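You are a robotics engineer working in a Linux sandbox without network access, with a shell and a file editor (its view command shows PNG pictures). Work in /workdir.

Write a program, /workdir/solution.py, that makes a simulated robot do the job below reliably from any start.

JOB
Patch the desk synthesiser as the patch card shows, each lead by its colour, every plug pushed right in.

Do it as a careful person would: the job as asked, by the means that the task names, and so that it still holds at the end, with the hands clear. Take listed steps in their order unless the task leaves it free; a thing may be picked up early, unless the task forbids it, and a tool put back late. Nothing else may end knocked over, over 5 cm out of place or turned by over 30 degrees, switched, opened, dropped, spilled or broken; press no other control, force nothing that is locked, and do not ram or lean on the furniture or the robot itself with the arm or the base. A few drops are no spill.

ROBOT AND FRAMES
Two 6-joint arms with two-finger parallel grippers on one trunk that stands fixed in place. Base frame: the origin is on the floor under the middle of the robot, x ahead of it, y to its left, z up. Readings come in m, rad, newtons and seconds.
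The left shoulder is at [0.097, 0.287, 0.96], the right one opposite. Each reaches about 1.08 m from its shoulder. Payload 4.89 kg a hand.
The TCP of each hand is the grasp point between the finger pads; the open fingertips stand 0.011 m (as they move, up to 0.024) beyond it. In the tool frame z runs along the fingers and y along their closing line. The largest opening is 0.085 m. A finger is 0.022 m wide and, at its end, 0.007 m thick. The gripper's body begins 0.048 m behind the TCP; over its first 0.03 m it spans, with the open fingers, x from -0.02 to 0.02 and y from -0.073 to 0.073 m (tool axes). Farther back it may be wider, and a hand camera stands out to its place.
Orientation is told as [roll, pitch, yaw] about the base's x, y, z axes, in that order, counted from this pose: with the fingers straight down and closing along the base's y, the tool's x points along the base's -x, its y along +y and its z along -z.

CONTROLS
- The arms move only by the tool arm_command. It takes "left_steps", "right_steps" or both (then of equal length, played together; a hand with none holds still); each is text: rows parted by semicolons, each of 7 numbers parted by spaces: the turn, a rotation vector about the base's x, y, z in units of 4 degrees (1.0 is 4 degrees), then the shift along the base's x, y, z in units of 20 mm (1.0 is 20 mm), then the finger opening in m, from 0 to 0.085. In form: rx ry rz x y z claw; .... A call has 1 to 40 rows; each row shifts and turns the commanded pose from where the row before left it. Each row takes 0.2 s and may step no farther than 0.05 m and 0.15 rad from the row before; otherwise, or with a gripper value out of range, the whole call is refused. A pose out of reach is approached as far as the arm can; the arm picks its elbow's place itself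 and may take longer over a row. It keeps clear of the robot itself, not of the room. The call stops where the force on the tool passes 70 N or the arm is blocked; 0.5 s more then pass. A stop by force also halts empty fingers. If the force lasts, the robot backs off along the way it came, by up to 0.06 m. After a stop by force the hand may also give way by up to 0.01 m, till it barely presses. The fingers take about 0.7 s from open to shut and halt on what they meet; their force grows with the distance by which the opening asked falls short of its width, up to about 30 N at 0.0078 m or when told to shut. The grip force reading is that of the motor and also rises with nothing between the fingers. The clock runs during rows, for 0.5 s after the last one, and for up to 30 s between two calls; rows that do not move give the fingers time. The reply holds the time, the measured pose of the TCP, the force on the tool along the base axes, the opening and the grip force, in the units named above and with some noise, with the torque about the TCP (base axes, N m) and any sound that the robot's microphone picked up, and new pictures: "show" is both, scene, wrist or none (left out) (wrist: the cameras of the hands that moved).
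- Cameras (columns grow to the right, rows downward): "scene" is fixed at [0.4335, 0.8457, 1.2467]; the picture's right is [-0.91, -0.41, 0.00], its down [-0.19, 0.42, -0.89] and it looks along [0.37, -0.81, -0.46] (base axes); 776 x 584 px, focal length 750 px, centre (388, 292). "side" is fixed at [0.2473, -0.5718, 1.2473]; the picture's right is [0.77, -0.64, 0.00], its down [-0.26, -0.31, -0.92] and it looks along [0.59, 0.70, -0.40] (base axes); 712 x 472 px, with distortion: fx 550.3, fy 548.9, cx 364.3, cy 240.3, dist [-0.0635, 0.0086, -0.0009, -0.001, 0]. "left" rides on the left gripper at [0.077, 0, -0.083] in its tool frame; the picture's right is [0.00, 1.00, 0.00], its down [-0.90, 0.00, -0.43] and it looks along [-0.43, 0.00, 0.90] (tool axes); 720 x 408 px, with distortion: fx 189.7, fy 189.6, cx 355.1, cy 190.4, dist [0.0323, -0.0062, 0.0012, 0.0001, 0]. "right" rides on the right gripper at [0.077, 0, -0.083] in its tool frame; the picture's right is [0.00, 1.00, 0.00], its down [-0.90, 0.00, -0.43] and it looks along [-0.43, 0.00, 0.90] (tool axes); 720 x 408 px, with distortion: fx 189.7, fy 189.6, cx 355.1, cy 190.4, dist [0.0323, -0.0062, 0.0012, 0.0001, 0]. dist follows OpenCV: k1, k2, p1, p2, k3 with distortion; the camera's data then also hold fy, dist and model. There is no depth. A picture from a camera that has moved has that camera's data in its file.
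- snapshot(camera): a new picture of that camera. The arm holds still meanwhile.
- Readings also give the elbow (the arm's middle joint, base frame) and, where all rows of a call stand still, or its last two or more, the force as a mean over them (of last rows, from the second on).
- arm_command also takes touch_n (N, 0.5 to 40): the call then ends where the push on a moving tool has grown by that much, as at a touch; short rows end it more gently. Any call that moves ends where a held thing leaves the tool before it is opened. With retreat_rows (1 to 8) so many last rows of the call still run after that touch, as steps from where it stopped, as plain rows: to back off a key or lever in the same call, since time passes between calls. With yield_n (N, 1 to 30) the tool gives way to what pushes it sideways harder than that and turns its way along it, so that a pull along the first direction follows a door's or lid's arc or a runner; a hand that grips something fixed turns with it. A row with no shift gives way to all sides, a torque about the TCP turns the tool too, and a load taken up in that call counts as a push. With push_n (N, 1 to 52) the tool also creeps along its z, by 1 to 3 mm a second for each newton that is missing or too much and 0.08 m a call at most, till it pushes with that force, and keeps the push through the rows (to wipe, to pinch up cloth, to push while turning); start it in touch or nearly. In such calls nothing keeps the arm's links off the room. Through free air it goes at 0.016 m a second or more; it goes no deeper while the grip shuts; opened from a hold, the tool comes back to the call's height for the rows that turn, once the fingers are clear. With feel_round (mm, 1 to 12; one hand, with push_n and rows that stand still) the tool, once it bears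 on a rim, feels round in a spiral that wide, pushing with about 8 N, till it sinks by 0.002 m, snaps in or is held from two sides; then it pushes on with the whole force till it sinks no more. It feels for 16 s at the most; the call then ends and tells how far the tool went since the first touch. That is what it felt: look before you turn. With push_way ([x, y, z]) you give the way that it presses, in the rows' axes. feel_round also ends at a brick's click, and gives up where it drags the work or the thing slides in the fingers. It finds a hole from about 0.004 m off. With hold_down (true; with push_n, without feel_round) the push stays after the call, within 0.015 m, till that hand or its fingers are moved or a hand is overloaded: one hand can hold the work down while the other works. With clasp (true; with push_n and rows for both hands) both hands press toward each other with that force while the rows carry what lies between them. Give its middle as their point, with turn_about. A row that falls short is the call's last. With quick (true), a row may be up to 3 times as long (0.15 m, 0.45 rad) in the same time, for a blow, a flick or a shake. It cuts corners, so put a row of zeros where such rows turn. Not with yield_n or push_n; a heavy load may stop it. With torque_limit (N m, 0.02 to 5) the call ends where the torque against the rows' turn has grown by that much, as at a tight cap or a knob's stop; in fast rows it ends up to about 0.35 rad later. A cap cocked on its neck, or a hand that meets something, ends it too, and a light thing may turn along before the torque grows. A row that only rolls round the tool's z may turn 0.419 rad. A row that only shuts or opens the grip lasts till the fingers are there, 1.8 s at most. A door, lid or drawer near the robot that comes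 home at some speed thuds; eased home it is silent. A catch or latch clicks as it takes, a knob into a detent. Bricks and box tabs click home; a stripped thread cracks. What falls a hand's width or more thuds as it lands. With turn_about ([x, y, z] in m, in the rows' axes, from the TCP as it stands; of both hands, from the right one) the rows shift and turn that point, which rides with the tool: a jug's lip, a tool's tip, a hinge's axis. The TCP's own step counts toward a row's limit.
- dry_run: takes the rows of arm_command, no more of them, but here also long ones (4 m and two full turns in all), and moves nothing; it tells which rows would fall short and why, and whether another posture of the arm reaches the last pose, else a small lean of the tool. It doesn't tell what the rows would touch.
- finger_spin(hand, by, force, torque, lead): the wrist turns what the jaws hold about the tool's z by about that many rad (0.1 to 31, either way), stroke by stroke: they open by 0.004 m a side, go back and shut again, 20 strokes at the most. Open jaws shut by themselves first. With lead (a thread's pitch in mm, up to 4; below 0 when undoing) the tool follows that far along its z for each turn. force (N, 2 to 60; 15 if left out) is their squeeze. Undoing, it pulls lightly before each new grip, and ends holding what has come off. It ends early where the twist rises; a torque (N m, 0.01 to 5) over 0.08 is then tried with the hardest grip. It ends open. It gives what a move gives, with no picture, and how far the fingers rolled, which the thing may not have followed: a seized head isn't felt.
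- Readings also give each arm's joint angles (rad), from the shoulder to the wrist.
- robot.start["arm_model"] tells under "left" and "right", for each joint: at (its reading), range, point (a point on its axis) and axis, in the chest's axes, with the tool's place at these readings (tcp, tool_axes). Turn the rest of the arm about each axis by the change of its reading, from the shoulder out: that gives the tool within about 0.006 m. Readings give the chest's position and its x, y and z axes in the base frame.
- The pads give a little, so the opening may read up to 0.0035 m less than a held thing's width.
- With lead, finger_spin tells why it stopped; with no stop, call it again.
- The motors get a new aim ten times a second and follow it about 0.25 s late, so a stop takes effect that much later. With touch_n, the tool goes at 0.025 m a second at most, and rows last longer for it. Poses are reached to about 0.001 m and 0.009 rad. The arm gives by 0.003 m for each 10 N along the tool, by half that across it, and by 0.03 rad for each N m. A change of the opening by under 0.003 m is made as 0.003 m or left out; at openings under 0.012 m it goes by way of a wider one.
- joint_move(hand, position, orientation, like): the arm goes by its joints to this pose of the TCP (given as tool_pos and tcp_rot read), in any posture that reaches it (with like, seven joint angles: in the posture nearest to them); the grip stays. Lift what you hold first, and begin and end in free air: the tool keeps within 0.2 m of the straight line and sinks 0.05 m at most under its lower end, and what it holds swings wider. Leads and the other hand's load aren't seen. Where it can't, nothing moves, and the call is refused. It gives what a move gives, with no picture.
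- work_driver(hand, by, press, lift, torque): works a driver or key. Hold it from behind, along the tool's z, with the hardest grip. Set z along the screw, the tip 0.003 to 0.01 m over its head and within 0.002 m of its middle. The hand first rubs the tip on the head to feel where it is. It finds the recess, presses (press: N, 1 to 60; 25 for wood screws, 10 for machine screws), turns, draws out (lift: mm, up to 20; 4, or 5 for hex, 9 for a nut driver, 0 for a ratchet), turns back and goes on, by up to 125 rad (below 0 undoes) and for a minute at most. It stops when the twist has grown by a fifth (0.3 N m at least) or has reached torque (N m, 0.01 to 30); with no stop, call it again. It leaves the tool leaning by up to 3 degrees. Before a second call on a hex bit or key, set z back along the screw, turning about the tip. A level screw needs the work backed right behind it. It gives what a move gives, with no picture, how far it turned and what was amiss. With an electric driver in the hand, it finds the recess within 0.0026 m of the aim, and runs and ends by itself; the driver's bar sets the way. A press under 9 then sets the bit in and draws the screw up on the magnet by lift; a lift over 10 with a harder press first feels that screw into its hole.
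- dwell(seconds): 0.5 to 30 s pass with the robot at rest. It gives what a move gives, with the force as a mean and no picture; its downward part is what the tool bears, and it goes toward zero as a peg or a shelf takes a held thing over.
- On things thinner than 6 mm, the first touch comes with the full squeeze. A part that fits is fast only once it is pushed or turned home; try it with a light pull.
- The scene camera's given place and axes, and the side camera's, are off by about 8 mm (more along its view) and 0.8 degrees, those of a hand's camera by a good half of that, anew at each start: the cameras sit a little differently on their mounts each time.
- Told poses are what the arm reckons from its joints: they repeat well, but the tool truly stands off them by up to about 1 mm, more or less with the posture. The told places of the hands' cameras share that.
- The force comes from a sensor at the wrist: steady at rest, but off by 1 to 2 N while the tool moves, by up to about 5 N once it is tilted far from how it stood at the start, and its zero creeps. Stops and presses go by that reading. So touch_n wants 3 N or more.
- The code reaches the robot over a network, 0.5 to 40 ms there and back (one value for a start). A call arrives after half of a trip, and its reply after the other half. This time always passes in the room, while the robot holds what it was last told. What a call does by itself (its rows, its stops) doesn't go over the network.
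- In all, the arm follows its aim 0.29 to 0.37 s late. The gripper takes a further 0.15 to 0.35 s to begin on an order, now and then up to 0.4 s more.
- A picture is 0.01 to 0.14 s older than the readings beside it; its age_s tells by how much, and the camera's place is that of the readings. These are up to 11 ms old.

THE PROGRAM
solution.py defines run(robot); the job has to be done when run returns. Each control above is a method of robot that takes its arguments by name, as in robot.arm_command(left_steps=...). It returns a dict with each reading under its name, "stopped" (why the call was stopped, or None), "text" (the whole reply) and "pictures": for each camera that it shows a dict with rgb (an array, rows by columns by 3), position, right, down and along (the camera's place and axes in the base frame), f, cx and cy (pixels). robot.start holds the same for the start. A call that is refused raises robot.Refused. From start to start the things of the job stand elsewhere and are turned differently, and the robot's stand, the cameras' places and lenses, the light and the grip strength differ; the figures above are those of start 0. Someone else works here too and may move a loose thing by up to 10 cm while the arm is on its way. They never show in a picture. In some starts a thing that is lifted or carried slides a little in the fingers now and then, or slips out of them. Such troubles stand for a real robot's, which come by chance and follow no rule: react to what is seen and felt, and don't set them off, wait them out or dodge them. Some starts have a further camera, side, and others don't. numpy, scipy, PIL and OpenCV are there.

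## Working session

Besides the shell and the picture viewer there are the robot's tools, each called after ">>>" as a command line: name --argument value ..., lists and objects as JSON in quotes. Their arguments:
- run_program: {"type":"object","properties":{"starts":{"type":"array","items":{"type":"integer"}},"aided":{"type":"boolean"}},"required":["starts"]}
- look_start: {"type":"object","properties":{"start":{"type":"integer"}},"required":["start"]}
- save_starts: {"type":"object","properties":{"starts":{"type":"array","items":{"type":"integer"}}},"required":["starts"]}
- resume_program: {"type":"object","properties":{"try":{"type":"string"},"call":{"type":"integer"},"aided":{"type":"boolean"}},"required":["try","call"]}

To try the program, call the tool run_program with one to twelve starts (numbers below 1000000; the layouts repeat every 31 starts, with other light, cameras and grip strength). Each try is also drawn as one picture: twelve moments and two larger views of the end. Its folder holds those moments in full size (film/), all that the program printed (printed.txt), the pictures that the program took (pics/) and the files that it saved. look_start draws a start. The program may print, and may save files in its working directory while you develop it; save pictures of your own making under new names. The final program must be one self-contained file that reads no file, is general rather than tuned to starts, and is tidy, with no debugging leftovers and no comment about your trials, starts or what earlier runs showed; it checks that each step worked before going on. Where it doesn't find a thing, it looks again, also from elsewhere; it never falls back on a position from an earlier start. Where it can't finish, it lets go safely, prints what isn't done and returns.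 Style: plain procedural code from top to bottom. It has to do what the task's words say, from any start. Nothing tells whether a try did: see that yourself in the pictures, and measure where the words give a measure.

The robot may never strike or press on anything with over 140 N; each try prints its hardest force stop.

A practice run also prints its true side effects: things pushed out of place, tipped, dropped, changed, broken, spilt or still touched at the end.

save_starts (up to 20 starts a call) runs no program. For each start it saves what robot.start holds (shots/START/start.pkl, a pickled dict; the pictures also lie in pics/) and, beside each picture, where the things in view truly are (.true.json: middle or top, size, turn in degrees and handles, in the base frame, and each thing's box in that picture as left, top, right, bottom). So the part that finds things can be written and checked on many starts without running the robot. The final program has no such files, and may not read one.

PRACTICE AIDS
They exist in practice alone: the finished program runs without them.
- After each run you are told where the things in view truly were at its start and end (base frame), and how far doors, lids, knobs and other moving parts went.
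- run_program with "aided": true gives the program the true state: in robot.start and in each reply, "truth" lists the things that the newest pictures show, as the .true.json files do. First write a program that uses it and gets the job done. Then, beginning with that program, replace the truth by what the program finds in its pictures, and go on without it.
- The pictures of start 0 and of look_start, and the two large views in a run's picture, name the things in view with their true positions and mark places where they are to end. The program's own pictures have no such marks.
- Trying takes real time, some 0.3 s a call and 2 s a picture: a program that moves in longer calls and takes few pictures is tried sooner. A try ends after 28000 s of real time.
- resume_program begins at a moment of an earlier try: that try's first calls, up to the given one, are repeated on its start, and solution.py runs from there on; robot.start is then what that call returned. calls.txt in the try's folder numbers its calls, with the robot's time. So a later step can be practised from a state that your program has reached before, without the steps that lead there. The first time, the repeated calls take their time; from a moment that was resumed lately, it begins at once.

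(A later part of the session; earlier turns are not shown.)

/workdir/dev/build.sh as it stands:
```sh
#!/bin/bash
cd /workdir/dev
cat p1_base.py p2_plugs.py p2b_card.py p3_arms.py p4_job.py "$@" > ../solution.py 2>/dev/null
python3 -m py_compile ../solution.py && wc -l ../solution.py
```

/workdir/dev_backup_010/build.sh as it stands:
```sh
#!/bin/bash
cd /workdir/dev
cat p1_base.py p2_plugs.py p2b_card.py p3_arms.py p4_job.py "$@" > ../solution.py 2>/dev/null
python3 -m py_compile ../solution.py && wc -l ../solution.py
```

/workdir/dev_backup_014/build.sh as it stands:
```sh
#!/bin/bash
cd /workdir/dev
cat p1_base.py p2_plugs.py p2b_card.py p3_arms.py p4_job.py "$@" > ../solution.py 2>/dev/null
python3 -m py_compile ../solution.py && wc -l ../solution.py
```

```bash
cd /workdir && sed -n 481,930p solution.py
```

```text
    ink = np.hstack(cells)[:, 5:-3]
    ink = cv2.resize(ink, (width, round(width * 70 / ink.shape[1])), interpolation=cv2.INTER_AREA)
    return cv2.GaussianBlur(np.pad(ink, 2), (0, 0), 1.5)


def match_up(likeness, margin):
    """The column that goes with each row, each used once; None unless it is that row's clear best."""
    rows, columns = linear_sum_assignment(-likeness)
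    runner_up = np.sort(likeness, axis=1)[:, -2]
    return list(columns) if np.all(likeness[rows, columns] > runner_up + margin) else None


def read_names(view, card, kind):
    """The jacks that the card names in its column of OUTs or of INs, from the top down, or None."""
    left, right = CARD_FIELDS[kind]
    jacks = [jack for jack, name in enumerate(JACKS) if name.endswith(kind)]
    likeness = np.zeros((len(CARD_ROWS), len(jacks)))
    for row, height in enumerate(CARD_ROWS):
        strip = card_points(np.arange(left - 0.008, right + 0.008, 0.001), height - np.arange(-0.02, 0.02, 0.001))
        ink = -sample(grey(view), project(view, on_panel(card, strip)), 0.0)
        for column, jack in enumerate(jacks):
            likeness[row, column] = max(
                cv2.matchTemplate(ink, lettering(JACKS[jack], round(1000 * (right - left)) + more),
                                  cv2.TM_CCOEFF_NORMED).max() for more in (-2, 0, 2))
    columns = match_up(likeness, 0.08)
    return [jacks[column] for column in columns] if columns and likeness.max(axis=1).min() > 0.5 else None


def read_colours(view, card):
    """The colours of the leads drawn on the card, from the top down, or None."""
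    def colour_at(across, up):
        spots = project(view, on_panel(card, card_points(across, up)))
        return np.median(sample(view['rgb'].astype(np.float32), spots, 1.0), axis=(0, 1))

    blocks = np.add.outer(CARD_PLUGS, [-0.005, 0.0, 0.005]).ravel()
    tints = np.array([colour_at(blocks, height - [0.006, 0.009]) / colour_at(blocks, height + [0.013, 0.016])
                      for height in CARD_ROWS])
    columns = match_up(-cdist(tints, TINTS), 0.1)
    return [COLOURS[column] for column in columns] if columns else None


def card_in_view(view, guess):
    """The card's pose, and its patch as a list of (colour, jack, jack), or None where that is not clear."""
    points, wanted = card_pattern()
    card, _ = search_panel([view], (points[::3], wanted[::3]), guess, (0.2, 0.27, 0.6), (0.008, 0.015, 0.1))
    for step in (0.004, 0.001):
        card, _ = search_panel([view], (points, wanted), card, np.array([4, 5, 36]) * step, np.array([1, 1, 6]) * step)
    columns = [read_colours(view, card), read_names(view, card, 'OUT'), read_names(view, card, 'IN')]
    return card, list(zip(*columns)) if all(columns) else None


# ---------------------------------------------------------------- the arms

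def pose_of(job, hand):
    axes = Rotation.from_euler('xyz', job['now'][hand + '_tcp_rot']).as_matrix() @ TOOL_DOWN
    yaw, roll, pitch = Rotation.from_matrix(axes @ TOOL_DOWN).as_euler('ZXY')
    return np.r_[job['now'][hand + '_tool_pos'] + PINCH * axes[:, 2], yaw, -pitch, roll]


def shifted(pose, shift):
    return np.r_[pose[:3] + shift, pose[3:]]


def backed(pose, distance):
    """The pose drawn back along the fingers."""
    return shifted(pose, -distance * aim(*pose[3:])[:, 2])


def table_height(job):
    return job['panel'][2] - JACK_HEIGHT


def at_height(job, pose, height):
    return np.r_[pose[:2], table_height(job) + height, pose[3:]]


def wrist_of(hand, pose):
    """The wrist's outer and inner joint, and the heading of the plane that the arm bends in."""
    fingers = aim(*pose[3:])[:, 2]
    outer = pose[:3] - (0.242 + PINCH) * fingers
    x, y, _ = outer - ARM_ROOT[hand]
    out = heading(np.arctan2(y, x) + SIDE[hand] * np.arcsin(0.127 / max(np.hypot(x, y), 0.2)))
    link = np.cross(fingers, np.cross(UP, out))
    return outer, outer - 0.1 * link * np.sign(link @ out) / np.linalg.norm(link), out


def overstretch(hand, pose):
    """How far the pose lies beyond the reach of a slightly bent arm, and the level direction in which it does."""
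    _, inner, out = wrist_of(hand, pose)
    stretch = inner - ARM_ROOT[hand]
    return stretch @ out - np.sqrt(max(ARM_LENGTH ** 2 - stretch[2] ** 2, 0)), out


def in_reach(hand, pose):
    """Whether the arm gets there without stretching straight or winding up its wrist."""
    return overstretch(hand, pose)[0] < 0 and abs(pose[3]) < 2.4


def drawn_in(hand, pose):
    """The pose, shifted toward the shoulder where the arm would fall short of it."""
    excess, out = overstretch(hand, pose)
    return shifted(pose, -max(excess - 0.006, 0) * out)


def first_in_reach(hand, poses):
    return next((pose for pose in poses if in_reach(hand, pose)), poses[-1])


def hand_points(pose, opening):
    """Points round the fingers, the knuckles and the camera."""
    heights = np.arange(0.0, 0.17, 0.008)
    half = opening / 2
    across = np.interp(heights, [0.0, 0.012, 0.037, 0.05, 0.088, 0.10, 0.125],
                       [half + 0.007, half + 0.012, half + 0.014, half + 0.030, 0.066, 0.066, 0.045])
    deep = np.interp(heights, [0.037, 0.045, 0.10, 0.12], [0.011, 0.02, 0.02, 0.04])
    points = [np.stack([x * deep, y * across, 0.003 - heights], -1) for x in (-1, 1) for y in np.linspace(-1, 1, 5)]
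    camera = box_points(np.array([0.04, -0.045, -0.15]), np.array([0.105, 0.045, -0.085]), 0.025)
    return pose[:3] + np.vstack(points + [camera]) @ aim(*pose[3:]).T


def case_gap(job, points):
    """The least distance of the points from the synthesiser and the plugs in it; below zero inside them."""
    local = from_panel(job['panel'], points).reshape(-1, 1, 3)
    jacks = JACK_POINTS[list(job['taken'])]
    lows, highs = np.vstack([CASE_LOW, jacks + PLUG_LOW]), np.vstack([CASE_HIGH, jacks + PLUG_HIGH])
    beyond = np.maximum(lows - local, local - highs)
    return float(np.min(np.linalg.norm(np.maximum(beyond, 0), axis=-1) + np.minimum(beyond.max(axis=-1), 0)))


def arm_links(hand, pose):
    """Rows of points along the gripper's body, the links of the wrist and the forearm."""
    outer, inner, out = wrist_of(hand, pose)
    forearm = inner + SIDE[hand] * 0.127 * np.cross(UP, out)
    joints = [0.4 * pose[:3] + 0.6 * outer, outer, inner, forearm, forearm - 0.2 * out]
    return np.linspace(joints[:-1], joints[1:], 5, axis=1)


def hands_gap(poses):
    """The least distance between the two hands, wrists and forearms at these poses."""
    balls = []
    for hand, pose in poses.items():
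        arm, fingers = np.vstack(arm_links(hand, pose)), hand_points(pose, OPENING)
        balls.append((np.vstack([arm, fingers]), np.r_[np.full(len(arm), ARM_RADIUS), np.zeros(len(fingers))]))
    (first, first_radii), (second, second_radii) = balls
    return (cdist(first, second) - first_radii[:, None] - second_radii).min()


def steps_along(stops, stride):
    """Poses from the first stop through the others, one for each row. They sink slowly, so that a touch is soft."""
    poses = [stops[0]]
    for start, end in zip(stops, stops[1:]):
        step = end - start
        count = max(np.linalg.norm(step[:3]) / stride, np.linalg.norm(step[3:]) / 0.11, -step[2] / 0.008, 1)
        poses += list(np.linspace(start, end, int(np.ceil(count)) + 1)[1:])
    return poses


def move(job, hand, stops, stride=0.04, rest=2, **options):
    """Take the hand through the stops. Returns why it was stopped on the way, or None."""
    poses = steps_along([pose_of(job, hand)] + [drawn_in(hand, stop) for stop in stops], stride)
    axes = [aim(*pose[3:]) for pose in poses]
    tcps = [pose[:3] - PINCH * tool[:, 2] for pose, tool in zip(poses, axes)]
    rows = [np.r_[Rotation.from_matrix(axes[i + 1] @ axes[i].T).as_rotvec(degrees=True) / 4,
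                  (tcps[i + 1] - tcps[i]) / 0.02] for i in range(len(poses) - 1)]
    return play(job, hand, rows + [np.zeros(6)] * rest, **options)


def nudge(job, hand, shift, stride=0.001, rest=2, **options):
    """Shift the commanded pose, which lies ahead of the measured one while the hand presses."""
    count = max(int(np.ceil(np.linalg.norm(shift) / stride)), 1)
    return play(job, hand, [np.r_[0, 0, 0, shift / 0.02 / count]] * count + [np.zeros(6)] * rest, **options)


def listen(job, reply):
    """Note a plug snapping home or popping out."""
    sounds = ' '.join(line for line in reply['text'].splitlines() if 'heard' in line)
    job['heard'] |= {sound for sound in ('snap', 'pop') if sound in sounds}


def play(job, hand, rows, **options):
    for first in range(0, len(rows), 40):
        text = ';'.join(' '.join('%.5f' % value for value in np.r_[row, job['claw'][hand]])
                        for row in rows[first:first + 40])
        job['now'] = job['robot'].arm_command(**{hand + '_steps': text}, **options)
        listen(job, job['now'])
        if job['now']['stopped'] or 'out of reach' in job['now']['text']:
            return job['now']['stopped'] or 'out of reach'
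    return None


def set_fingers(job, hand, opening):
    job['claw'][hand] = opening
    play(job, hand, [np.zeros(6)] * 3)


def holds(job, hand, part):
    """Whether the fingers are closed on a lead, at this part or a thicker one."""
    return THINNEST[part] < job['now'][hand + '_grip_width'] < 2 * RADIUS + 0.0025


def route_gap(job, stops, opening):
    return min(case_gap(job, hand_points(pose, opening)) for pose in steps_along(stops, 0.015))


def travel(job, hand, goal):
    """Take the empty hand to the goal: straight where that is well clear of everything, else over the top."""
    start = pose_of(job, hand)
    stops = [start, goal]
    ends = min(route_gap(job, [pose], job['claw'][hand]) for pose in stops)
    low = min(start[2], goal[2]) < table_height(job) + 0.065 and np.linalg.norm(goal[:2] - start[:2]) > 0.04
    if low or route_gap(job, stops, job['claw'][hand]) < min(0.02, ends - 0.001):
        for height in (0.075, 0.11, TRAVEL_HEIGHT):
            tops = [at_height(job, pose, max(height, pose[2] - table_height(job))) for pose in (start, goal)]
            stops = [start] + tops + [goal]
            if route_gap(job, tops, job['claw'][hand]) > 0.02:
                break
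    return move(job, hand, stops[1:])


def park_pose(hand):
    return np.array([0.60, SIDE[hand] * 0.30, 1.02, -SIDE[hand] * 0.3, 0.45, 0.0])


def take_turn(job, hand):
    """Get the other hand out of the way before this one works."""
    other = OTHER[hand]
    if np.linalg.norm(pose_of(job, other)[:3] - park_pose(other)[:3]) > 0.02:
        travel(job, other, park_pose(other))


def snapshot(job, hand):
    reply = job['robot'].snapshot(camera=hand)
    listen(job, reply)
    return reply['pictures'][hand]


def look(job, hand):
    """A new view from the hand, with all that is needed to read it."""
    view = mounted(snapshot(job, hand), job['mounts'][hand])
    view.update(free=free_pixels(view, pose_of(job, hand)[:3]), cast=job['casts'][hand])
    view['open'] = open_pixels(view, job['panel'], job['card'], job['taken'])
    view['maps'] = colour_maps(view)
    return view


# ---------------------------------------------------------------- the survey

def before_panel(job, place, yaw, lean, roll=0.0):
    """A hand's pose given from the panel."""
    return np.r_[on_panel(job['panel'], place), job['panel'][3] + yaw, lean, roll]


def survey(job):
    """Find the synthesiser and measure it, the cameras' mounts and their colour casts."""
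    for shift in ([0, 0, 0], [-0.06, 0, 0.08], [0.03, 0, -0.04]):
        views = []
        for hand in HANDS:
            move(job, hand, [shifted(park_pose(hand), shift)])
            views.append(mounted(snapshot(job, hand), np.zeros(6)))
        job['panel'], likeness = search_panel(views, panel_pattern(), np.array([0.84, 0.0, JACK_GUESS, 0.0]),
                                              (0.18, 0.22, 0.8), (0.008, 0.006, 0.05))
        if likeness < 0.35:
            continue
        job['casts'] = {hand: table_colour(view, job['panel']) for hand, view in zip(HANDS, views)}
        pictures = []
        for hand in HANDS:
            take_turn(job, hand)
            for across, back, up, yaw, lean in [(-0.14, -0.135, 0.12, -0.5, 0.65), (-0.03, -0.135, 0.10, 0.3, 0.65),
                                                (-0.06, -0.065, 0.05, 0.0, 0.2), (-0.06, -0.12, 0.087, -0.1, 0.9)]:
                move(job, hand, [before_panel(job, [SIDE[hand] * across, back, up], SIDE[hand] * yaw, lean)])
                picture = snapshot(job, hand)
                picture['free'] = free_pixels(mounted(picture, np.zeros(6)), pose_of(job, hand)[:3])
                pictures.append((hand, picture))
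        job['panel'], job['mounts'], good = calibrate(pictures, job['panel'])
        if good:
            views = [mounted(picture, job['mounts'][hand]) for hand, picture in pictures]
            job['front'] = learn_front(views, job['panel'])
            return True
    return False


def read_card(job):
    """Look at the card from above the synthesiser. Returns its patch, or None."""
    x, y = job['panel'][:2]
    guess = np.array([x + 0.32, y, table_height(job) + 0.004, 0.0])
    for hand in HANDS[::-1]:
        take_turn(job, hand)
        for ahead, aside, height, yaw, lean in [(0.10, 0.03, 0.31, -0.09, 0.75), (0.04, 0.10, 0.34, -0.3, 0.85),
                                                (0.0, 0.12, 0.34, 0.1, 0.9)]:
            poses = [at_height(job, np.array([x + ahead - back, y + SIDE[hand] * aside, 0, SIDE[hand] * yaw, lean, 0]),
                               height) for back in np.arange(0.0, 0.3, 0.01)]
            job['claw'][hand] = WIDE_OPEN
            travel(job, hand, first_in_reach(hand, poses))
            job['claw'][hand] = OPENING
            job['card'], patch = card_in_view(mounted(snapshot(job, hand), job['mounts'][hand]), guess)
            if patch:
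                return patch
    return None


def viewing_pose(job, hand, across):
    """A pose above the front of the case from which the hand's camera sees the panel."""
    across = SIDE[hand] * np.clip(SIDE[hand] * across, -0.11, 0.02)
    return first_in_reach(hand, [before_panel(job, [across, -back, 0.10], 0.0, 0.65) for back in (0.10, 0.13, 0.17)])


def update_panel(job, hand):
    """Measure the panel anew from a viewing pose, or else from farther back. Returns the view, or None."""
    for back in (0.0, 0.05, 0.05):
        if back:
            move(job, hand, [shifted(pose_of(job, hand), back * (0.4 * UP - heading(job['panel'][3])))], stride=0.02)
        view = look(job, hand)
        panel = track_panel(view, job['front'], job['panel'])
        if panel is not None:
            job['panel'] = panel
            return view
    return None


# ---------------------------------------------------------------- finding a plug

def floor_under(job, view, place):
    """The height of the tray or the table, whichever lies round the place."""
    steps = np.arange(-0.02, 0.021, 0.002)
    around = level_grid(place, 0.0, steps, steps)
    on_tray = seen_at(view, 'wood', around).sum() > seen_at(view, 'table', around).sum()
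    return table_height(job) + TRAY_FLOOR * on_tray


def loose_plugs(job, view, colour, centre, span):
    """This colour's plugs that lie near the centre: the clear ones first, and of those the farthest from the case."""
    found = []
    level = np.r_[centre[:2], table_height(job) + TRAY_FLOOR + RADIUS]
    for plug in spot_shapes([view], colour, plug_zones, level, span)[:6]:
        sight = plug[:3] - view['eye']
        plug[:3] += sight * (floor_under(job, view, plug[:3]) + RADIUS - plug[2]) / sight[2]
        for start in (plug, np.r_[plug[:3] - 0.009 * heading(plug[3]), plug[3] + np.pi, 0.0]):
            pose, likeness = fit_plug(view, colour, start)
            if likeness > 0.85 and abs(pose[1]) < 0.55 and case_gap(job, pose[:3]) > 0:
                found.append((likeness, pose))
    plugs, ranks = [], []
    for likeness, pose in sorted(found, key=lambda entry: -entry[0]):
        if not near_any(pose, plugs, 0.016):
            plugs.append(pose)
            ranks.append((likeness < 0.94) - case_gap(job, pose[:3]))
    return [plugs[index] for index in np.argsort(ranks)]


def hand_for(job, place):
    return 'left' if place[1] > 0.3 * job['panel'][1] else 'right'


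def overview(job, place):
    """A view down on the place from above everything."""
    hand = hand_for(job, place)
    poses = [at_height(job, np.array([place[0] - back, place[1], 0.0, 0.0, lean, 0.0]), TRAVEL_HEIGHT)
             for back, lean in [(0.0, 0.15), (0.03, 0.3), (0.07, 0.4), (0.12, 0.5), (0.2, 0.6)]]
    take_turn(job, hand)
    travel(job, hand, first_in_reach(hand, poses))
    return look(job, hand)


def search_places(job):
    """Places that cover the table round the synthesiser, those beside it first."""
    return [job['panel'][:3] + [ahead, side * aside, 0.0]
            for ahead, aside in [(0.06, 0.30), (-0.11, 0.12), (-0.10, 0.34), (0.18, 0.30)] for side in (-1, 1)]


def close_look(job, colour, plug):
    """Hover over a plug, and beside it if it is hidden from there. Returns the hand, the view and the plug, or None."""
    hand = hand_for(job, plug)
    take_turn(job, hand)
    for swing in (0.0, -SIDE[hand] * 0.7):
        yaws = [yaw for yaw in wrap(np.array([plug[3], plug[3] + np.pi, 0.0]) + swing) if abs(yaw) < 2.0]
        poses = [np.r_[plug[:3] + height * UP + ahead * heading(yaw), yaw, lean, 0.0]
                 for ahead, lean in [(0.015, GRIP_LEAN), (-0.01, 0.45)] for yaw in yaws
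                 for height in (0.045, 0.07, 0.10, 0.135)]
        for pose in [pose for pose in poses if in_reach(hand, pose) and route_gap(job, [pose], OPENING) > 0.010][:1]:
            travel(job, hand, pose)
            view = look(job, hand)
            plugs = loose_plugs(job, view, colour, plug, 0.06)
            if plugs:
                return hand, view, min(plugs, key=lambda seen: np.linalg.norm(seen[:3] - plug[:3]))
    return None


def find_grip(job, colour):
    """Look for a loose plug of this colour that can be gripped: where its lead was last seen, then all over the table.

    Returns the hand, the view, the plug and the grip, or None.
    """
    last = job['last_seen'].setdefault(colour, job['panel'][:3])
    for place in [last] + sorted(search_places(job), key=lambda place: np.linalg.norm(place - last)):
        for plug in loose_plugs(job, overview(job, place), colour, place, 0.24):
            found = None if near_any(plug, job['given_up'], 0.008) else close_look(job, colour, plug)
            grip = found and choose_grip(job, *found)
            if grip:
                job['last_seen'][colour] = found[2][:3]
                return *found, grip
            job['given_up'].append(plug)
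    return None


# ---------------------------------------------------------------- taking a plug

def grip_pose(plug, lean, roll=0.0, reverse=False, back=GRIP_BACK):
    """The pose that has the fingertips on the floor on either side of the plug."""
    pose = np.r_[plug[:3] - back * heading(plug[3]), wrap(plug[3] + np.pi * reverse), lean, roll]
    return shifted(pose, (plug[2] - RADIUS - lowest_corner(pose, NARROW)) * UP)


def finger_trouble(job, view, plug, side, opening):
    """The share of a fingertip's landing place on this side of the plug that cables take up; 1 if a rim touches it."""
    def patch(margin):
        return level_grid(plug[:3], plug[3], np.arange(-0.012 - margin, 0.012 + margin, 0.001) - GRIP_BACK,
                          side * np.arange(0.009, opening / 2 + 0.0085 + margin, 0.001))

    on_tray = plug[2] > table_height(job) + RADIUS + TRAY_FLOOR / 2
    other_floor = seen_at(view, 'table' if on_tray else 'wood', patch(TRAY_RIM * on_tray)) > 0.6
    return 1.0 if other_floor.sum() > 2 else (seen_at(view, 'lead', patch(0.0)) > 0.45).mean()


def grip_fits(job, hand, pose, opening, gap):
    return in_reach(hand, pose) and route_gap(job, [pose, backed(pose, APPROACH)], opening) > gap


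def choose_grip(job, hand, view, plug):
    """The best (pose, opening, neat) for taking the plug that is unlike those that missed it, or None.

    Only a neat grip is fit for plugging in. A rolled hand lifts one finger over a rim, and a hand that leans low
    reaches under plugs in their jacks.
    """
    wide, (right, left) = [[finger_trouble(job, view, plug, side, opening) for side in (-1, 1)]
                           for opening in (OPENING, NARROW)]
    grips = [(20 * max(wide), grip_pose(plug, GRIP_LEAN), OPENING, True),
             (0.5 + 20 * max(right, left), grip_pose(plug, GRIP_LEAN), NARROW, True),
             (2.25 + max(right, left) ** 2, grip_pose(plug, LOW_LEAN), NARROW, True)]
    for lean, roll, reverse, back in product((0.03, LOW_LEAN), (0.0, 0.28, -0.28, 0.4, -0.4), (False, True),
                                             (GRIP_BACK, 0.009, 0.015)):
        trouble = max(right, left) if not roll else right if (roll > 0) != reverse else left
        cost = 1.1 + min(10 * trouble, 1.0) + trouble ** 2 + 2 * (abs(roll) + lean) + reverse + 50 * back
        grips.append((cost, grip_pose(plug, lean, roll, reverse, back), NARROW, False))
    misses = [grip for place, *grip in job['missed'] if near_any(plug, [place], 0.005)]
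    for _, pose, opening, neat in sorted(grips, key=lambda grip: grip[0]) if len(misses) < 4 else []:
        tried = any(width == opening and np.allclose(other[3:], pose[3:], atol=0.25) for other, width in misses)
        if not tried and grip_fits(job, hand, pose, opening, 0.003):
            return pose, opening, neat
    return None
```

```bash
cd /workdir && sed -n 931,1366p solution.py
```

```text
def lowest_corner(pose, opening):
    return hand_points(pose, opening)[:, 2].min()


def feel_floor(job, hand, pose, floor, way=-UP):
    """Lower the hand this way through the pose until it touches. Returns the fingertips' height there, or None."""
    opening = job['now'][hand + '_grip_width']
    down = shifted(pose, (floor - lowest_corner(pose, opening)) * UP)
    if not move(job, hand, [shifted(down, -0.014 * way)], stride=0.005, rest=0, touch_n=5):
        if not move(job, hand, [shifted(down, 0.008 * way)], stride=0.0012, rest=0, touch_n=3):
            return None
    return lowest_corner(pose_of(job, hand), opening)


def pick(job, hand, plug, pose, opening):
    """Pinch the plug with the fingertips on the floor beside it.

    Returns how far its axis lies above the pinch point, or None where the fingers came down on something else.
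    """
    floor = plug[2] - RADIUS
    job['claw'][hand] = opening
    travel(job, hand, backed(pose, APPROACH))
    felt = feel_floor(job, hand, pose, floor, aim(*pose[3:])[:, 2])
    if felt is None or felt > floor + 0.0048:
        return None
    nudge(job, hand, (0.0007 - (opening / 2 - RADIUS) * abs(np.sin(pose[5]))) * UP, rest=0)
    set_fingers(job, hand, 0.0)
    return felt + RADIUS - pose_of(job, hand)[2] if abs(felt - floor) < 0.002 else None


def free_spot(job, hand, view, pose):
    """A pose nearby where the held plug would lie flat, with room for a neat grip."""
    spots = level_grid(pose[:3], 0.0, np.arange(-0.15, 0.031, 0.01), np.arange(-0.15, 0.151, 0.01)).reshape(-1, 3)
    tries = [(cost + np.linalg.norm(spot - pose[:3]) + 0.04 * abs(yaw - pose[3]), spot, yaw, width, gap)
             for spot in spots if spot[0] > 0.64 for yaw in pose[3] * np.array([1.0, 0.6, 0.3, 0.0])
             for cost, width, gap in ((0.0, 0.028, 0.015), (0.07, 0.022, 0.006), (0.3, 0.012, 0.006))]
    for _, spot, yaw, width, gap in sorted(tries, key=lambda entry: entry[0]):
        area = level_grid(np.r_[spot[:2], table_height(job) + RADIUS], yaw, np.arange(-0.036, 0.036, 0.003),
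                          np.arange(-width, width + 0.001, 0.003))
        for name, floor in (('wood', TRAY_FLOOR), ('table', 0.0)):
            place = at_height(job, np.r_[spot, yaw, GRIP_LEAN, 0.0], floor + RADIUS)
            free = (seen_at(view, name, area + floor * UP) > 0.5).mean() > 0.985
            if free and grip_fits(job, hand, place, OPENING, gap):
                return place
    return at_height(job, before_panel(job, [-SIDE[hand] * 0.12, -0.14, 0], 0.0, GRIP_LEAN), RADIUS)


def lay_down(job, hand, view, height):
    """Carry the held plug at this height to a free spot, and leave it there. Returns where it was left."""
    start = pose_of(job, hand)
    spot = free_spot(job, hand, view, start)
    goal = np.r_[spot[:4], start[4:]] if height < CARRY_HEIGHT else spot
    carry(job, hand, at_height(job, goal, height), height)
    if holds(job, hand, 'boot'):
        feel_floor(job, hand, goal, spot[2] - RADIUS)
        nudge(job, hand, 0.0012 * UP, rest=0)
    let_go(job, hand)
    return pose_of(job, hand)[:3]


def let_go(job, hand):
    """Open the fingers a little and draw them straight back."""
    set_fingers(job, hand, NARROW)
    move(job, hand, [backed(pose_of(job, hand), 0.022)], stride=0.008, rest=0)


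def carry(job, hand, goal, height):
    """Lift the held plug and take it to the goal, round the synthesiser rather than over it.

    From before the panel it first draws the plug clear of those in the jacks, goes slowly and lets go if it catches.
    """
    def gap(route):
        pins = np.array([pose[:3] + (TIP + GRIP_BACK) * heading(pose[3]) for pose in steps_along(route, 0.015)])
        return min(route_gap(job, route, 2 * RADIUS), case_gap(job, pins))

    start = pose_of(job, hand)
    across, back, _ = from_panel(job['panel'], start[:3])
    guard = {'touch_n': 10} if abs(across) < CASE_HIGH[0] + 0.02 and back < 0 else {}
    if guard and back > -0.085:
        start, back = shifted(start, 0.005 * UP - (back + 0.085) * heading(job['panel'][3])), -0.085
    lifted = at_height(job, start, height)
    routes = [[lifted, goal]]
    for aside in np.sign(across) * np.array([0.0, 0.03, 0.06]):
        corners = [np.r_[on_panel(job['panel'], [across + aside, depth, 0])[:2], lifted[2:]]
                   for depth in (back, min(back, -0.09))]
        routes.append([lifted] + corners + [goal])
    wanted = min(0.02, gap([lifted]) - 0.001, gap([goal]) - 0.001)
    route = next((route for route in routes if gap(route) > wanted), max(routes, key=gap))
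    if move(job, hand, [start] + route, stride=0.02, **guard) and guard:
        let_go(job, hand)


def tug_lead(job, colour):
    """Draw a lead whose plug cannot be got at away from the case by its cable. Returns the hand used, or None."""
    last = job['last_seen'][colour]
    views = [overview(job, last + [-0.03, aside, 0.0]) for aside in (-0.04, 0.04)]
    hand = hand_for(job, last)
    grips = []
    for piece in spot_shapes(views, colour, cable_zones, np.r_[last[:2], table_height(job) + 0.0045], 0.2):
        pose = np.r_[piece[:2], floor_under(job, views[0], piece[:3]) + RADIUS, wrap(2 * piece[3]) / 2, 0.05, 0.0]
        if pose[0] > 0.66 and not near_any(pose, job['given_up'], 0.012) and grip_fits(job, hand, pose, NARROW, 0.008):
            trouble = np.mean([finger_trouble(job, view, pose, side, NARROW) for view in views for side in (-1, 1)])
            grips.append((case_gap(job, pose[:3]) + 0.5 * np.linalg.norm(pose[:2] - last[:2]) + 0.3 * trouble, pose))
    if not grips:
        return None
    pose = min(grips, key=lambda grip: grip[0])[1]
    take_turn(job, hand)
    pick(job, hand, pose, pose, NARROW)
    lifted = shifted(pose_of(job, hand), 0.008 * UP)
    stops = [lifted, shifted(lifted, -0.075 * heading(job['panel'][3]))]
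    if not holds(job, hand, 'cable') or move(job, hand, stops, stride=0.004, touch_n=5):
        job['given_up'].append(pose)
    let_go(job, hand)
    return hand


# ---------------------------------------------------------------- plugging in

def pin_at(job, jack, hold, roll, depth, above=0.0):
    """The pose that holds the plug square to the panel, the tip of its pin at this depth in the jack."""
    level = turn('z', job['panel'][3]) @ turn('x', roll)
    pinch = on_panel(job['panel'], JACK_POINTS[jack] + [0, depth, above]) - level @ [hold['reach'], 0, hold['rise']]
    return np.r_[pinch, job['panel'][3], hold['lean'], roll]


def holding_poses(job, hand, jack):
    """(cost, pose) of the ways for this hand to press on top of the case, those near the jack first."""
    tries = []
    for across, depth, yaw, lean, roll in product(np.linspace(-0.14, 0.14, 8), (0.08, 0.105), (0.3, 0.7, 1.1, 1.5),
                                                  (0.2, 0.5, 0.75), (0.0, 0.35)):
        pose = np.r_[on_panel(job['panel'], [across, depth, CASE_HIGH[2] + 0.006]),
                     -SIDE[hand] * yaw, lean, -SIDE[hand] * roll]
        if in_reach(hand, shifted(pose, 0.04 * UP)):
            points = hand_points(pose, 0.0)
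            if case_gap(job, points[np.linalg.norm(points - pose[:3], axis=1) > 0.05]) > 0.012:
                tries.append((abs(across - JACK_POINTS[jack, 0]) + depth + 0.1 * lean ** 2 + 0.2 * roll, pose))
    return sorted(tries, key=lambda entry: entry[0])


def plan_hands(job, hand, jack, hold):
    """The roll of the hand that plugs in and the pose of the one that holds the case, or None where none fit."""
    holders = holding_poses(job, OTHER[hand], jack)
    most_roll = 0.35 if jack - int(SIDE[hand]) in job['taken'] else 0.65
    best = (np.inf, None)
    for roll in np.arange(0.0, most_roll, 0.1) * -SIDE[hand]:
        working = [pin_at(job, jack, hold, roll, PIN + 0.005), pin_at(job, jack, hold, roll, -0.04, 0.04)]
        if not in_reach(hand, working[0]) or case_gap(job, arm_links(hand, working[0])[1:]) < ARM_RADIUS + 0.03:
            continue
        for cost, pose in holders:
            cost += 0.25 * abs(roll)
            if cost < best[0]:
                gap = min(hands_gap({hand: place, OTHER[hand]: pose}) for place in working)
                cost += 8 * max(0.035 - gap, 0)
                if gap > 0.025 and cost < best[0]:
                    best = (cost, (roll, pose))
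    return best[1]


def hold_case(job, hand, pose):
    """Press the synthesiser down with this hand, so that a push on a plug does not slide it away."""
    job['claw'][hand] = 0.0
    above = shifted(pose, 0.035 * UP)
    move(job, hand, [shifted(above, 0.04 * UP - 0.08 * heading(pose[3])), above], rest=1)
    top = job['panel'][2] + CASE_HIGH[2]
    felt = feel_floor(job, hand, pose, top)
    if felt is None or abs(felt - top) > 0.005:
        return False
    play(job, hand, [np.zeros(6)] * 5, push_n=HOLD_DOWN, push_way=[0, 0, -1], hold_down=True)
    return True


def release_case(job, hand):
    pose = pose_of(job, hand)
    if pose[2] < park_pose(hand)[2] - 0.02:
        nudge(job, hand, 0.02 * UP, stride=0.005, rest=0)
        job['claw'][hand] = OPENING
        move(job, hand, [shifted(pose, 0.07 * UP - 0.08 * heading(pose[3])), park_pose(hand)], rest=0)


def depth_past(job, hand, mouth):
    return (pose_of(job, hand)[:3] - mouth[:3]) @ heading(mouth[3])


def push_on(job, hand, mouth, resting, home):
    """Push the plug toward the depth where it should be home, giving way to side loads. Returns whether it snapped."""
    def load():
        force = job['now'][hand + '_force'] - resting
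        return -force @ inward, force - (force @ inward) * inward

    inward = heading(mouth[3])
    for _ in range(10):
        depth, (push, aside) = depth_past(job, hand, mouth), load()
        if 'snap' in job['heard'] or push > HARDEST_PUSH or depth > home + 0.003:
            break
        step = np.clip(home + 0.004 - depth - push / STIFFNESS, 0.002, 0.006)
        nudge(job, hand, step * inward + np.clip(0.6 * aside / STIFFNESS, -0.001, 0.001), stride=0.0015, rest=1)
    nudge(job, hand, -max(load()[0], 0) / STIFFNESS * inward, stride=0.002, rest=0)
    return 'snap' in job['heard']


def push_from_behind(job, hand, mouth):
    """Close the fingers round the boot of a plug in the jack and push on its barrel. Returns whether it is home."""
    inward = heading(mouth[3])
    home = PIN + GRIP_BACK - SHOULDER - FINGER_WIDTH / 2
    set_fingers(job, hand, 0.016)
    move(job, hand, [shifted(mouth, (home - PIN + 0.001) * inward)], stride=0.004, rest=0)
    set_fingers(job, hand, 0.006)
    resting = np.array(job['now'][hand + '_force'])
    if move(job, hand, [shifted(mouth, (home + 0.006) * inward)], stride=0.002, rest=0, touch_n=20):
        if abs(depth_past(job, hand, mouth) - home) < 0.002:
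            return True
    return push_on(job, hand, mouth, resting, home)


def pin_is_in(job, hand, mouth):
    """Whether a jack holds the pin against a small shift to either side."""
    left = heading(mouth[3] + np.pi / 2)
    loads = []
    for shift in (0.002, -0.004, 0.002):
        nudge(job, hand, shift * left)
        loads.append(job['now'][hand + '_force'] @ left)
    return loads[1] - loads[0] > 4


def push_home(job, hand, mouth):
    """Feel the pin into the jack before it and push. Returns 'home', 'part way', or None where it did not enter."""
    inward, closing = heading(mouth[3]), aim(*mouth[3:])[:, 1]
    move(job, hand, [shifted(mouth, -0.004 * inward)], stride=0.002)
    if np.linalg.norm(pose_of(job, hand)[:3] - mouth[:3]) > 0.008:
        return None
    resting, width = np.array(job['now'][hand + '_force']), job['now'][hand + '_grip_width']
    job['heard'].discard('snap')
    for least in (-PIN, 0.0015):
        if least < depth_past(job, hand, mouth) < ENTERED:
            move(job, hand, [shifted(mouth, 0.009 * inward)], stride=0.0012, rest=0, touch_n=8)
    if depth_past(job, hand, mouth) < ENTERED:
        outcome = play(job, hand, [np.zeros(6)] * 5, feel_round=6, push_n=15, push_way=list(inward))
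        if 'sank' not in str(outcome):
            return None
        felt = np.r_[pose_of(job, hand)[:3], mouth[3:]]
        mouth = shifted(mouth, (felt - mouth)[:3] @ closing * closing)
        losing_grip = job['now'][hand + '_grip_width'] < width - 0.0005
        if losing_grip:
            return 'home' if push_from_behind(job, hand, mouth) else 'part way'
        move(job, hand, [felt], stride=0.001)
    if push_on(job, hand, mouth, resting, PIN):
        return 'home'
    if not pin_is_in(job, hand, mouth):
        return None
    return 'home' if push_from_behind(job, hand, mouth) else 'part way'


def held_colour(job, hand, view, hold):
    pose = pose_of(job, hand)
    spots = np.array(list(product(np.arange(-0.018, 0.008, 0.001), (-0.0015, 0.0015), [hold['rise'] + 0.003])))
    return colour_of(view, pose[:3] + spots @ plug_axes(np.r_[pose[:4], pose[4] - hold['lean']]).T)


def steady_case(job, hand, jack, hold):
    """From a viewing pose, have the other hand hold the case. Returns this hand's roll and last view, or None."""
    for _ in range(3):
        if update_panel(job, hand) is None:
            return None
        planned = job['panel']
        plan = plan_hands(job, hand, jack, hold)
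        if not plan:
            return None
        roll, holder = plan
        view = update_panel(job, hand) if hold_case(job, OTHER[hand], holder) else None
        if view and np.linalg.norm(job['panel'][:3] - planned[:3]) < 0.02:
            return roll, view
        release_case(job, OTHER[hand])
    return None


def plug_in(job, hand, colour, jack, hold):
    """Carry the held plug to the jack and push it in. Returns how far it went, as push_home does."""
    carry(job, hand, viewing_pose(job, hand, JACK_POINTS[jack, 0]), CARRY_HEIGHT)
    ready = holds(job, hand, 'barrel') and steady_case(job, hand, jack, hold)
    if not ready or not holds(job, hand, 'barrel') or held_colour(job, hand, ready[1], hold) != colour:
        return None
    roll = ready[0]
    approach = [(-0.04, 0.04), (-0.012, 0.014), (-0.006, 0.0)]
    move(job, hand, [pin_at(job, jack, hold, roll, *place) for place in approach], stride=0.02)
    panel = refit_panel(look(job, hand), job['panel'])
    job['panel'] = job['panel'] if panel is None else panel
    return push_home(job, hand, pin_at(job, jack, hold, roll, 0.0)) if holds(job, hand, 'barrel') else None


def back_off(job, hand):
    """Take both hands from the case."""
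    pose = pose_of(job, hand)
    across, back, up = from_panel(job['panel'], pose[:3])
    stops = [before_panel(job, [across, -0.07, max(up, 0.045)], 0.0, GRIP_LEAN, pose[5])] if back > -0.07 else []
    move(job, hand, stops + [viewing_pose(job, hand, across)], stride=0.025)
    release_case(job, OTHER[hand])


def check_jacks(job, hand):
    """Look at the panel and note the jacks that have lost their plug. A pop with none empty casts doubt on all."""
    take_turn(job, hand)
    travel(job, hand, viewing_pose(job, hand, from_panel(job['panel'], pose_of(job, hand)[:3])[0]))
    view = update_panel(job, hand)
    barrel = np.linspace([0, 0, 0], [0, -SHOULDER, 0], 8)
    empty = [jack for jack, _ in (panel_dots(view, job['panel'], 0.002) if view else []) if jack in job['taken']
             and colour_of(view, on_panel(job['panel'], JACK_POINTS[jack] + barrel)) == 'white']
    for jack in empty:
        job['last_seen'][job['taken'].pop(jack)] = on_panel(job['panel'], JACK_POINTS[jack] - [0, 0.06, 0])
    if 'pop' in job['heard'] and not empty:
        job['unsure'] |= set(job['taken'])
    job['unsure'] -= set(empty)
    job['heard'].discard('pop')


def put_back(job, hand, colour, jack):
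    """After a try that failed, draw the plug from the jack and lay it down."""
    if holds(job, hand, 'boot'):
        nudge(job, hand, -0.02 * heading(job['panel'][3]), stride=0.004)
    else:
        let_go(job, hand)
    job['last_seen'][colour] = pose_of(job, hand)[:3]
    back_off(job, hand)
    if holds(job, hand, 'boot'):
        poses = [before_panel(job, [JACK_POINTS[jack, 0], -back, 0.05], 0.0, GRIP_LEAN) for back in (0.09, 0.12, 0.15)]
        move(job, hand, [first_in_reach(hand, poses)], stride=0.02)
        job['last_seen'][colour] = lay_down(job, hand, look(job, hand), CARRY_HEIGHT)


def try_plug(job, colour, jack):
    """One try at getting this colour's plug into the jack or to a better place. Returns the hand used, or None."""
    found = find_grip(job, colour)
    if not found:
        return tug_lead(job, colour)
    hand, view, plug, (pose, opening, neat) = found
    rise = pick(job, hand, plug, pose, opening)
    if not holds(job, hand, 'boot'):
        job['missed'].append((plug, pose, opening))
        let_go(job, hand)
    elif not neat or rise is None or not holds(job, hand, 'barrel'):
        job['last_seen'][colour] = lay_down(job, hand, view, 0.035)
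    else:
        hold = {'reach': TIP + GRIP_BACK, 'rise': rise, 'lean': pose_of(job, hand)[4]}
        reached = plug_in(job, hand, colour, jack, hold)
        if reached:
            job['taken'][jack] = colour
            job['unsure'] |= {jack} if reached != 'home' else set()
            let_go(job, hand)
            back_off(job, hand)
        else:
            put_back(job, hand, colour, jack)
    return hand


def patch_jack(job, colour, jack):
    """Try until the jack has its plug, or nothing is left to try."""
    job.update(missed=[], given_up=[])
    for _ in range(10):
        hand = jack not in job['taken'] and try_plug(job, colour, jack)
        if not hand:
            return
        check_jacks(job, hand)


def press_again(job, jack):
    """Push once more on the plug in this jack. Returns whether it is home."""
    hand = hand_for(job, on_panel(job['panel'], JACK_POINTS[jack]))
    hold = {'reach': TIP + GRIP_BACK, 'rise': 0.0, 'lean': GRIP_LEAN}
    take_turn(job, hand)
    job['claw'][hand] = NARROW
    travel(job, hand, viewing_pose(job, hand, JACK_POINTS[jack, 0]))
    ready = steady_case(job, hand, jack, hold)
    home = False
    if ready:
        stops = [pin_at(job, jack, hold, ready[0], *place) for place in [(-0.03, 0.05), (0.006, 0.02), (0.006, 0.0)]]
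        move(job, hand, stops[:2], stride=0.02)
        job['heard'].discard('snap')
        if not move(job, hand, stops[2:], stride=0.004, touch_n=6):
            home = push_from_behind(job, hand, pin_at(job, jack, hold, ready[0], 0.0))
        let_go(job, hand)
    back_off(job, hand)
    return home


# ---------------------------------------------------------------- the job

def order_of_work(job, patch):
    """(colour, jack) of all plugs: on each side the inner leads first, and of each lead the nearer jack."""
    def rank(lead):
        own = across.get(lead[0])
        return (sum(0 < other / own < 1 for other in across.values()), abs(own)) if own else (len(patch), 0.0)

    for place in search_places(job):
        unseen = [colour for colour, _, _ in patch if colour not in job['last_seen']]
        view = overview(job, place) if unseen else None
        for colour in unseen:
            for plug in loose_plugs(job, view, colour, place, 0.24)[:1]:
                job['last_seen'][colour] = plug[:3]
    across = {colour: from_panel(job['panel'], place)[0] for colour, place in job['last_seen'].items()}
    return [(colour, jack) for colour, *jacks in sorted(patch, key=rank)
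            for jack in sorted(jacks, key=lambda jack: abs(JACK_POINTS[jack, 0] - across.get(colour, 0.0)))]


def patch_all(job, work):
    """Plug in what is missing, and look the panel over, till all is in."""
    for _ in range(3):
        for colour, jack in work:
            patch_jack(job, colour, jack)
        for hand in HANDS:
            check_jacks(job, hand)
        job['unsure'] = {jack for jack in sorted(job['unsure']) if not press_again(job, jack)}
        if len(job['taken']) == len(work) and not job['unsure']:
            return


def run(robot):
    job = {'robot': robot, 'now': robot.start, 'claw': {hand: OPENING for hand in HANDS}, 'heard': set(),
           'taken': {}, 'unsure': set(), 'last_seen': {}}
    if not survey(job):
        print('Nothing is patched: the synthesiser was not found.')
        return
    patch = read_card(job)
    if not patch:
        print('Nothing is patched: the patch card could not be read.')
        return
    work = order_of_work(job, patch)
    try:
        patch_all(job, work)
    except robot.Refused as refusal:
        print('A move was refused:', refusal)
    for hand in HANDS:
        if holds(job, hand, 'boot'):
            lay_down(job, hand, look(job, hand), CARRY_HEIGHT)
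        travel(job, hand, park_pose(hand))
    for colour, jack in work:
        if jack not in job['taken'] or jack in job['unsure']:
            print('Not done: the %s lead is not pushed home in %s.' % (colour, JACKS[jack]))
```

```bash
cd /workdir && ls runs; find runs -name 'v*.pkl' | wc -l; cd dev && cat log_tail.py | head -60 && ./build.sh log_tail.py
```

```text
003_start0
004_start0
005_start0
006_start0
007_start0
008_start0
008_start24
009_start0
010_start0
011_start32
011_start36
011_start39
011_start43
011_start47
011_start54
012_start47
012_start54
013_start65
013_start75
013_start79
013_start85
013_start90
013_start91
014_start63
014_start70
014_start77
014_start83
015_start100
015_start102
015_start103
015_start104
015_start95
015_start97
015_start98
015_start99
016_start31020
016_start31022
016_start31024
016_start31025
016_start3112
016_start3114
016_start3118
016_start3119
016_start620001
016_start620026
016_start620027
016_start620030
017_start31020
017_start31022
017_start3114
017_start3119
017_start620026
017_start620030
017_start63
017_start70
017_start77
017_start83
018_start200
018_start201
018_start202
018_start203
018_start204
018_start205
018_start206
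018_start207
018_start208
018_start209
018_start210
018_start211
019_start204
019_start212
019_start213
019_start214
019_start215
019_start216
019_start217
019_start218
019_start219
019_start220
019_start221
019_start222
020_start214
020_start219
020_start223
020_start224
020_start225
020_start226
020_start227
020_start228
020_start229
020_start230
020_start245
020_start276
1784


import pickle as _pickle, time as _time
_LOG = []
_T0 = _time.time()
_TRACE = open('trace.txt', 'w')
def _say(*a):
    print(*a, file=_TRACE, flush=True)
def _r(x):
    if isinstance(x, np.ndarray): return '[' + ' '.join('%.4f' % v for v in x.ravel()) + ']' if x.size < 10 else '<arr>'
    if isinstance(x, (float, np.floating)): return '%.4f' % x
    if isinstance(x, dict): return '<d>' if len(x) > 5 else '{' + ', '.join('%s:%s' % (k, _r(v)) for k, v in x.items()) + '}'
    if isinstance(x, (list, tuple)): return '(' + ', '.join(_r(v) for v in x[:4]) + ')'
    return str(x)[:60]
_STACK = []
_CALLS = [0]
def _wrap(name):
    f = globals()[name]
    def g(job, *a, **k):
        _STACK.append(name)
        _say('  ' * len(_STACK) + '>', name, *[_r(x) for x in a], 'call', _CALLS[0], 't', job['now']['t'], 'real %d' % (_time.time() - _T0))
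        out = f(job, *a, **k)
        _say('  ' * len(_STACK) + '<', name, _r(out))
        _STACK.pop()
        return out
    globals()[name] = g
for _n in ['survey', 'overview', 'close_look', 'choose_grip', 'tug_lead', 'pin_is_in', 'free_spot', 'pick', 'feel_floor', 'lay_down', 'plug_in', 'patch_jack', 'update_panel', 'carry', 'read_card', 'held_colour', 'check_jacks', 'measure_hold', 'order_of_work', 'loose_plugs', 'push_from_behind', 'press_again', 'put_back', 'hold_case', 'push_home', 'plan_hands']:
    if _n in globals(): _wrap(_n)
_play = play
def play(job, hand, rows, **options):
    out = _play(job, hand, rows, **options)
    _CALLS[0] += -(-len(rows) // 40)
    n = job['now']
    if out or _STACK[-1:] in (['push_home'], ['pin_is_in'], ['tug_lead'], ['pick'], ['hold_case'], ['push_from_behind']) or 'heard' in n['text']:
        p = pose_of(job, hand)
        _say('  ' * len(_STACK) + '   .', hand[0], len(rows), 'P', (from_panel(job['panel'], p[:3]) * 1000).round(1) if 'panel' in job else '', np.degrees(p[3:]).round(1), 'F', n[hand + '_force'], 'w', n[hand + '_grip_width'], str(out)[:70] if out else '', [l for l in n['text'].splitlines() if 'heard' in l] or '')
    return out
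def snapshot(job, hand):
    r = job['robot'].snapshot(camera=hand)
    listen(job, r)
    _CALLS[0] += 1
    e = dict(tag='/'.join(_STACK), hand=hand, pic=r['pictures'][hand], truth=r.get('truth'), now={k: v for k, v in job['now'].items() if k not in ('pictures', 'truth')},
             job={k: (v.copy() if isinstance(v, (dict, set, list)) else v) for k, v in job.items() if k not in ('robot', 'now')}, call=_CALLS[0])
    _pickle.dump(e, open('v%03d.pkl' % len(_LOG), 'wb'))
    _say('  ' * len(_STACK) + '   # view', len(_LOG))
    _LOG.append(1)
    return r['pictures'][hand]

_FAILS = [0]
_plug_in = plug_in
def plug_in(job, *a):
    out = _plug_in(job, *a)
    _FAILS[0] += not out
    return out
_find = find_grip
def find_grip(job, *a):
    if _FAILS[0] > MAX_FAILS or job['now']['t'] > MAX_T:
        raise SystemError('dev stop')
    return _find(job, *a)
_run = run
1433 ../solution.py
```

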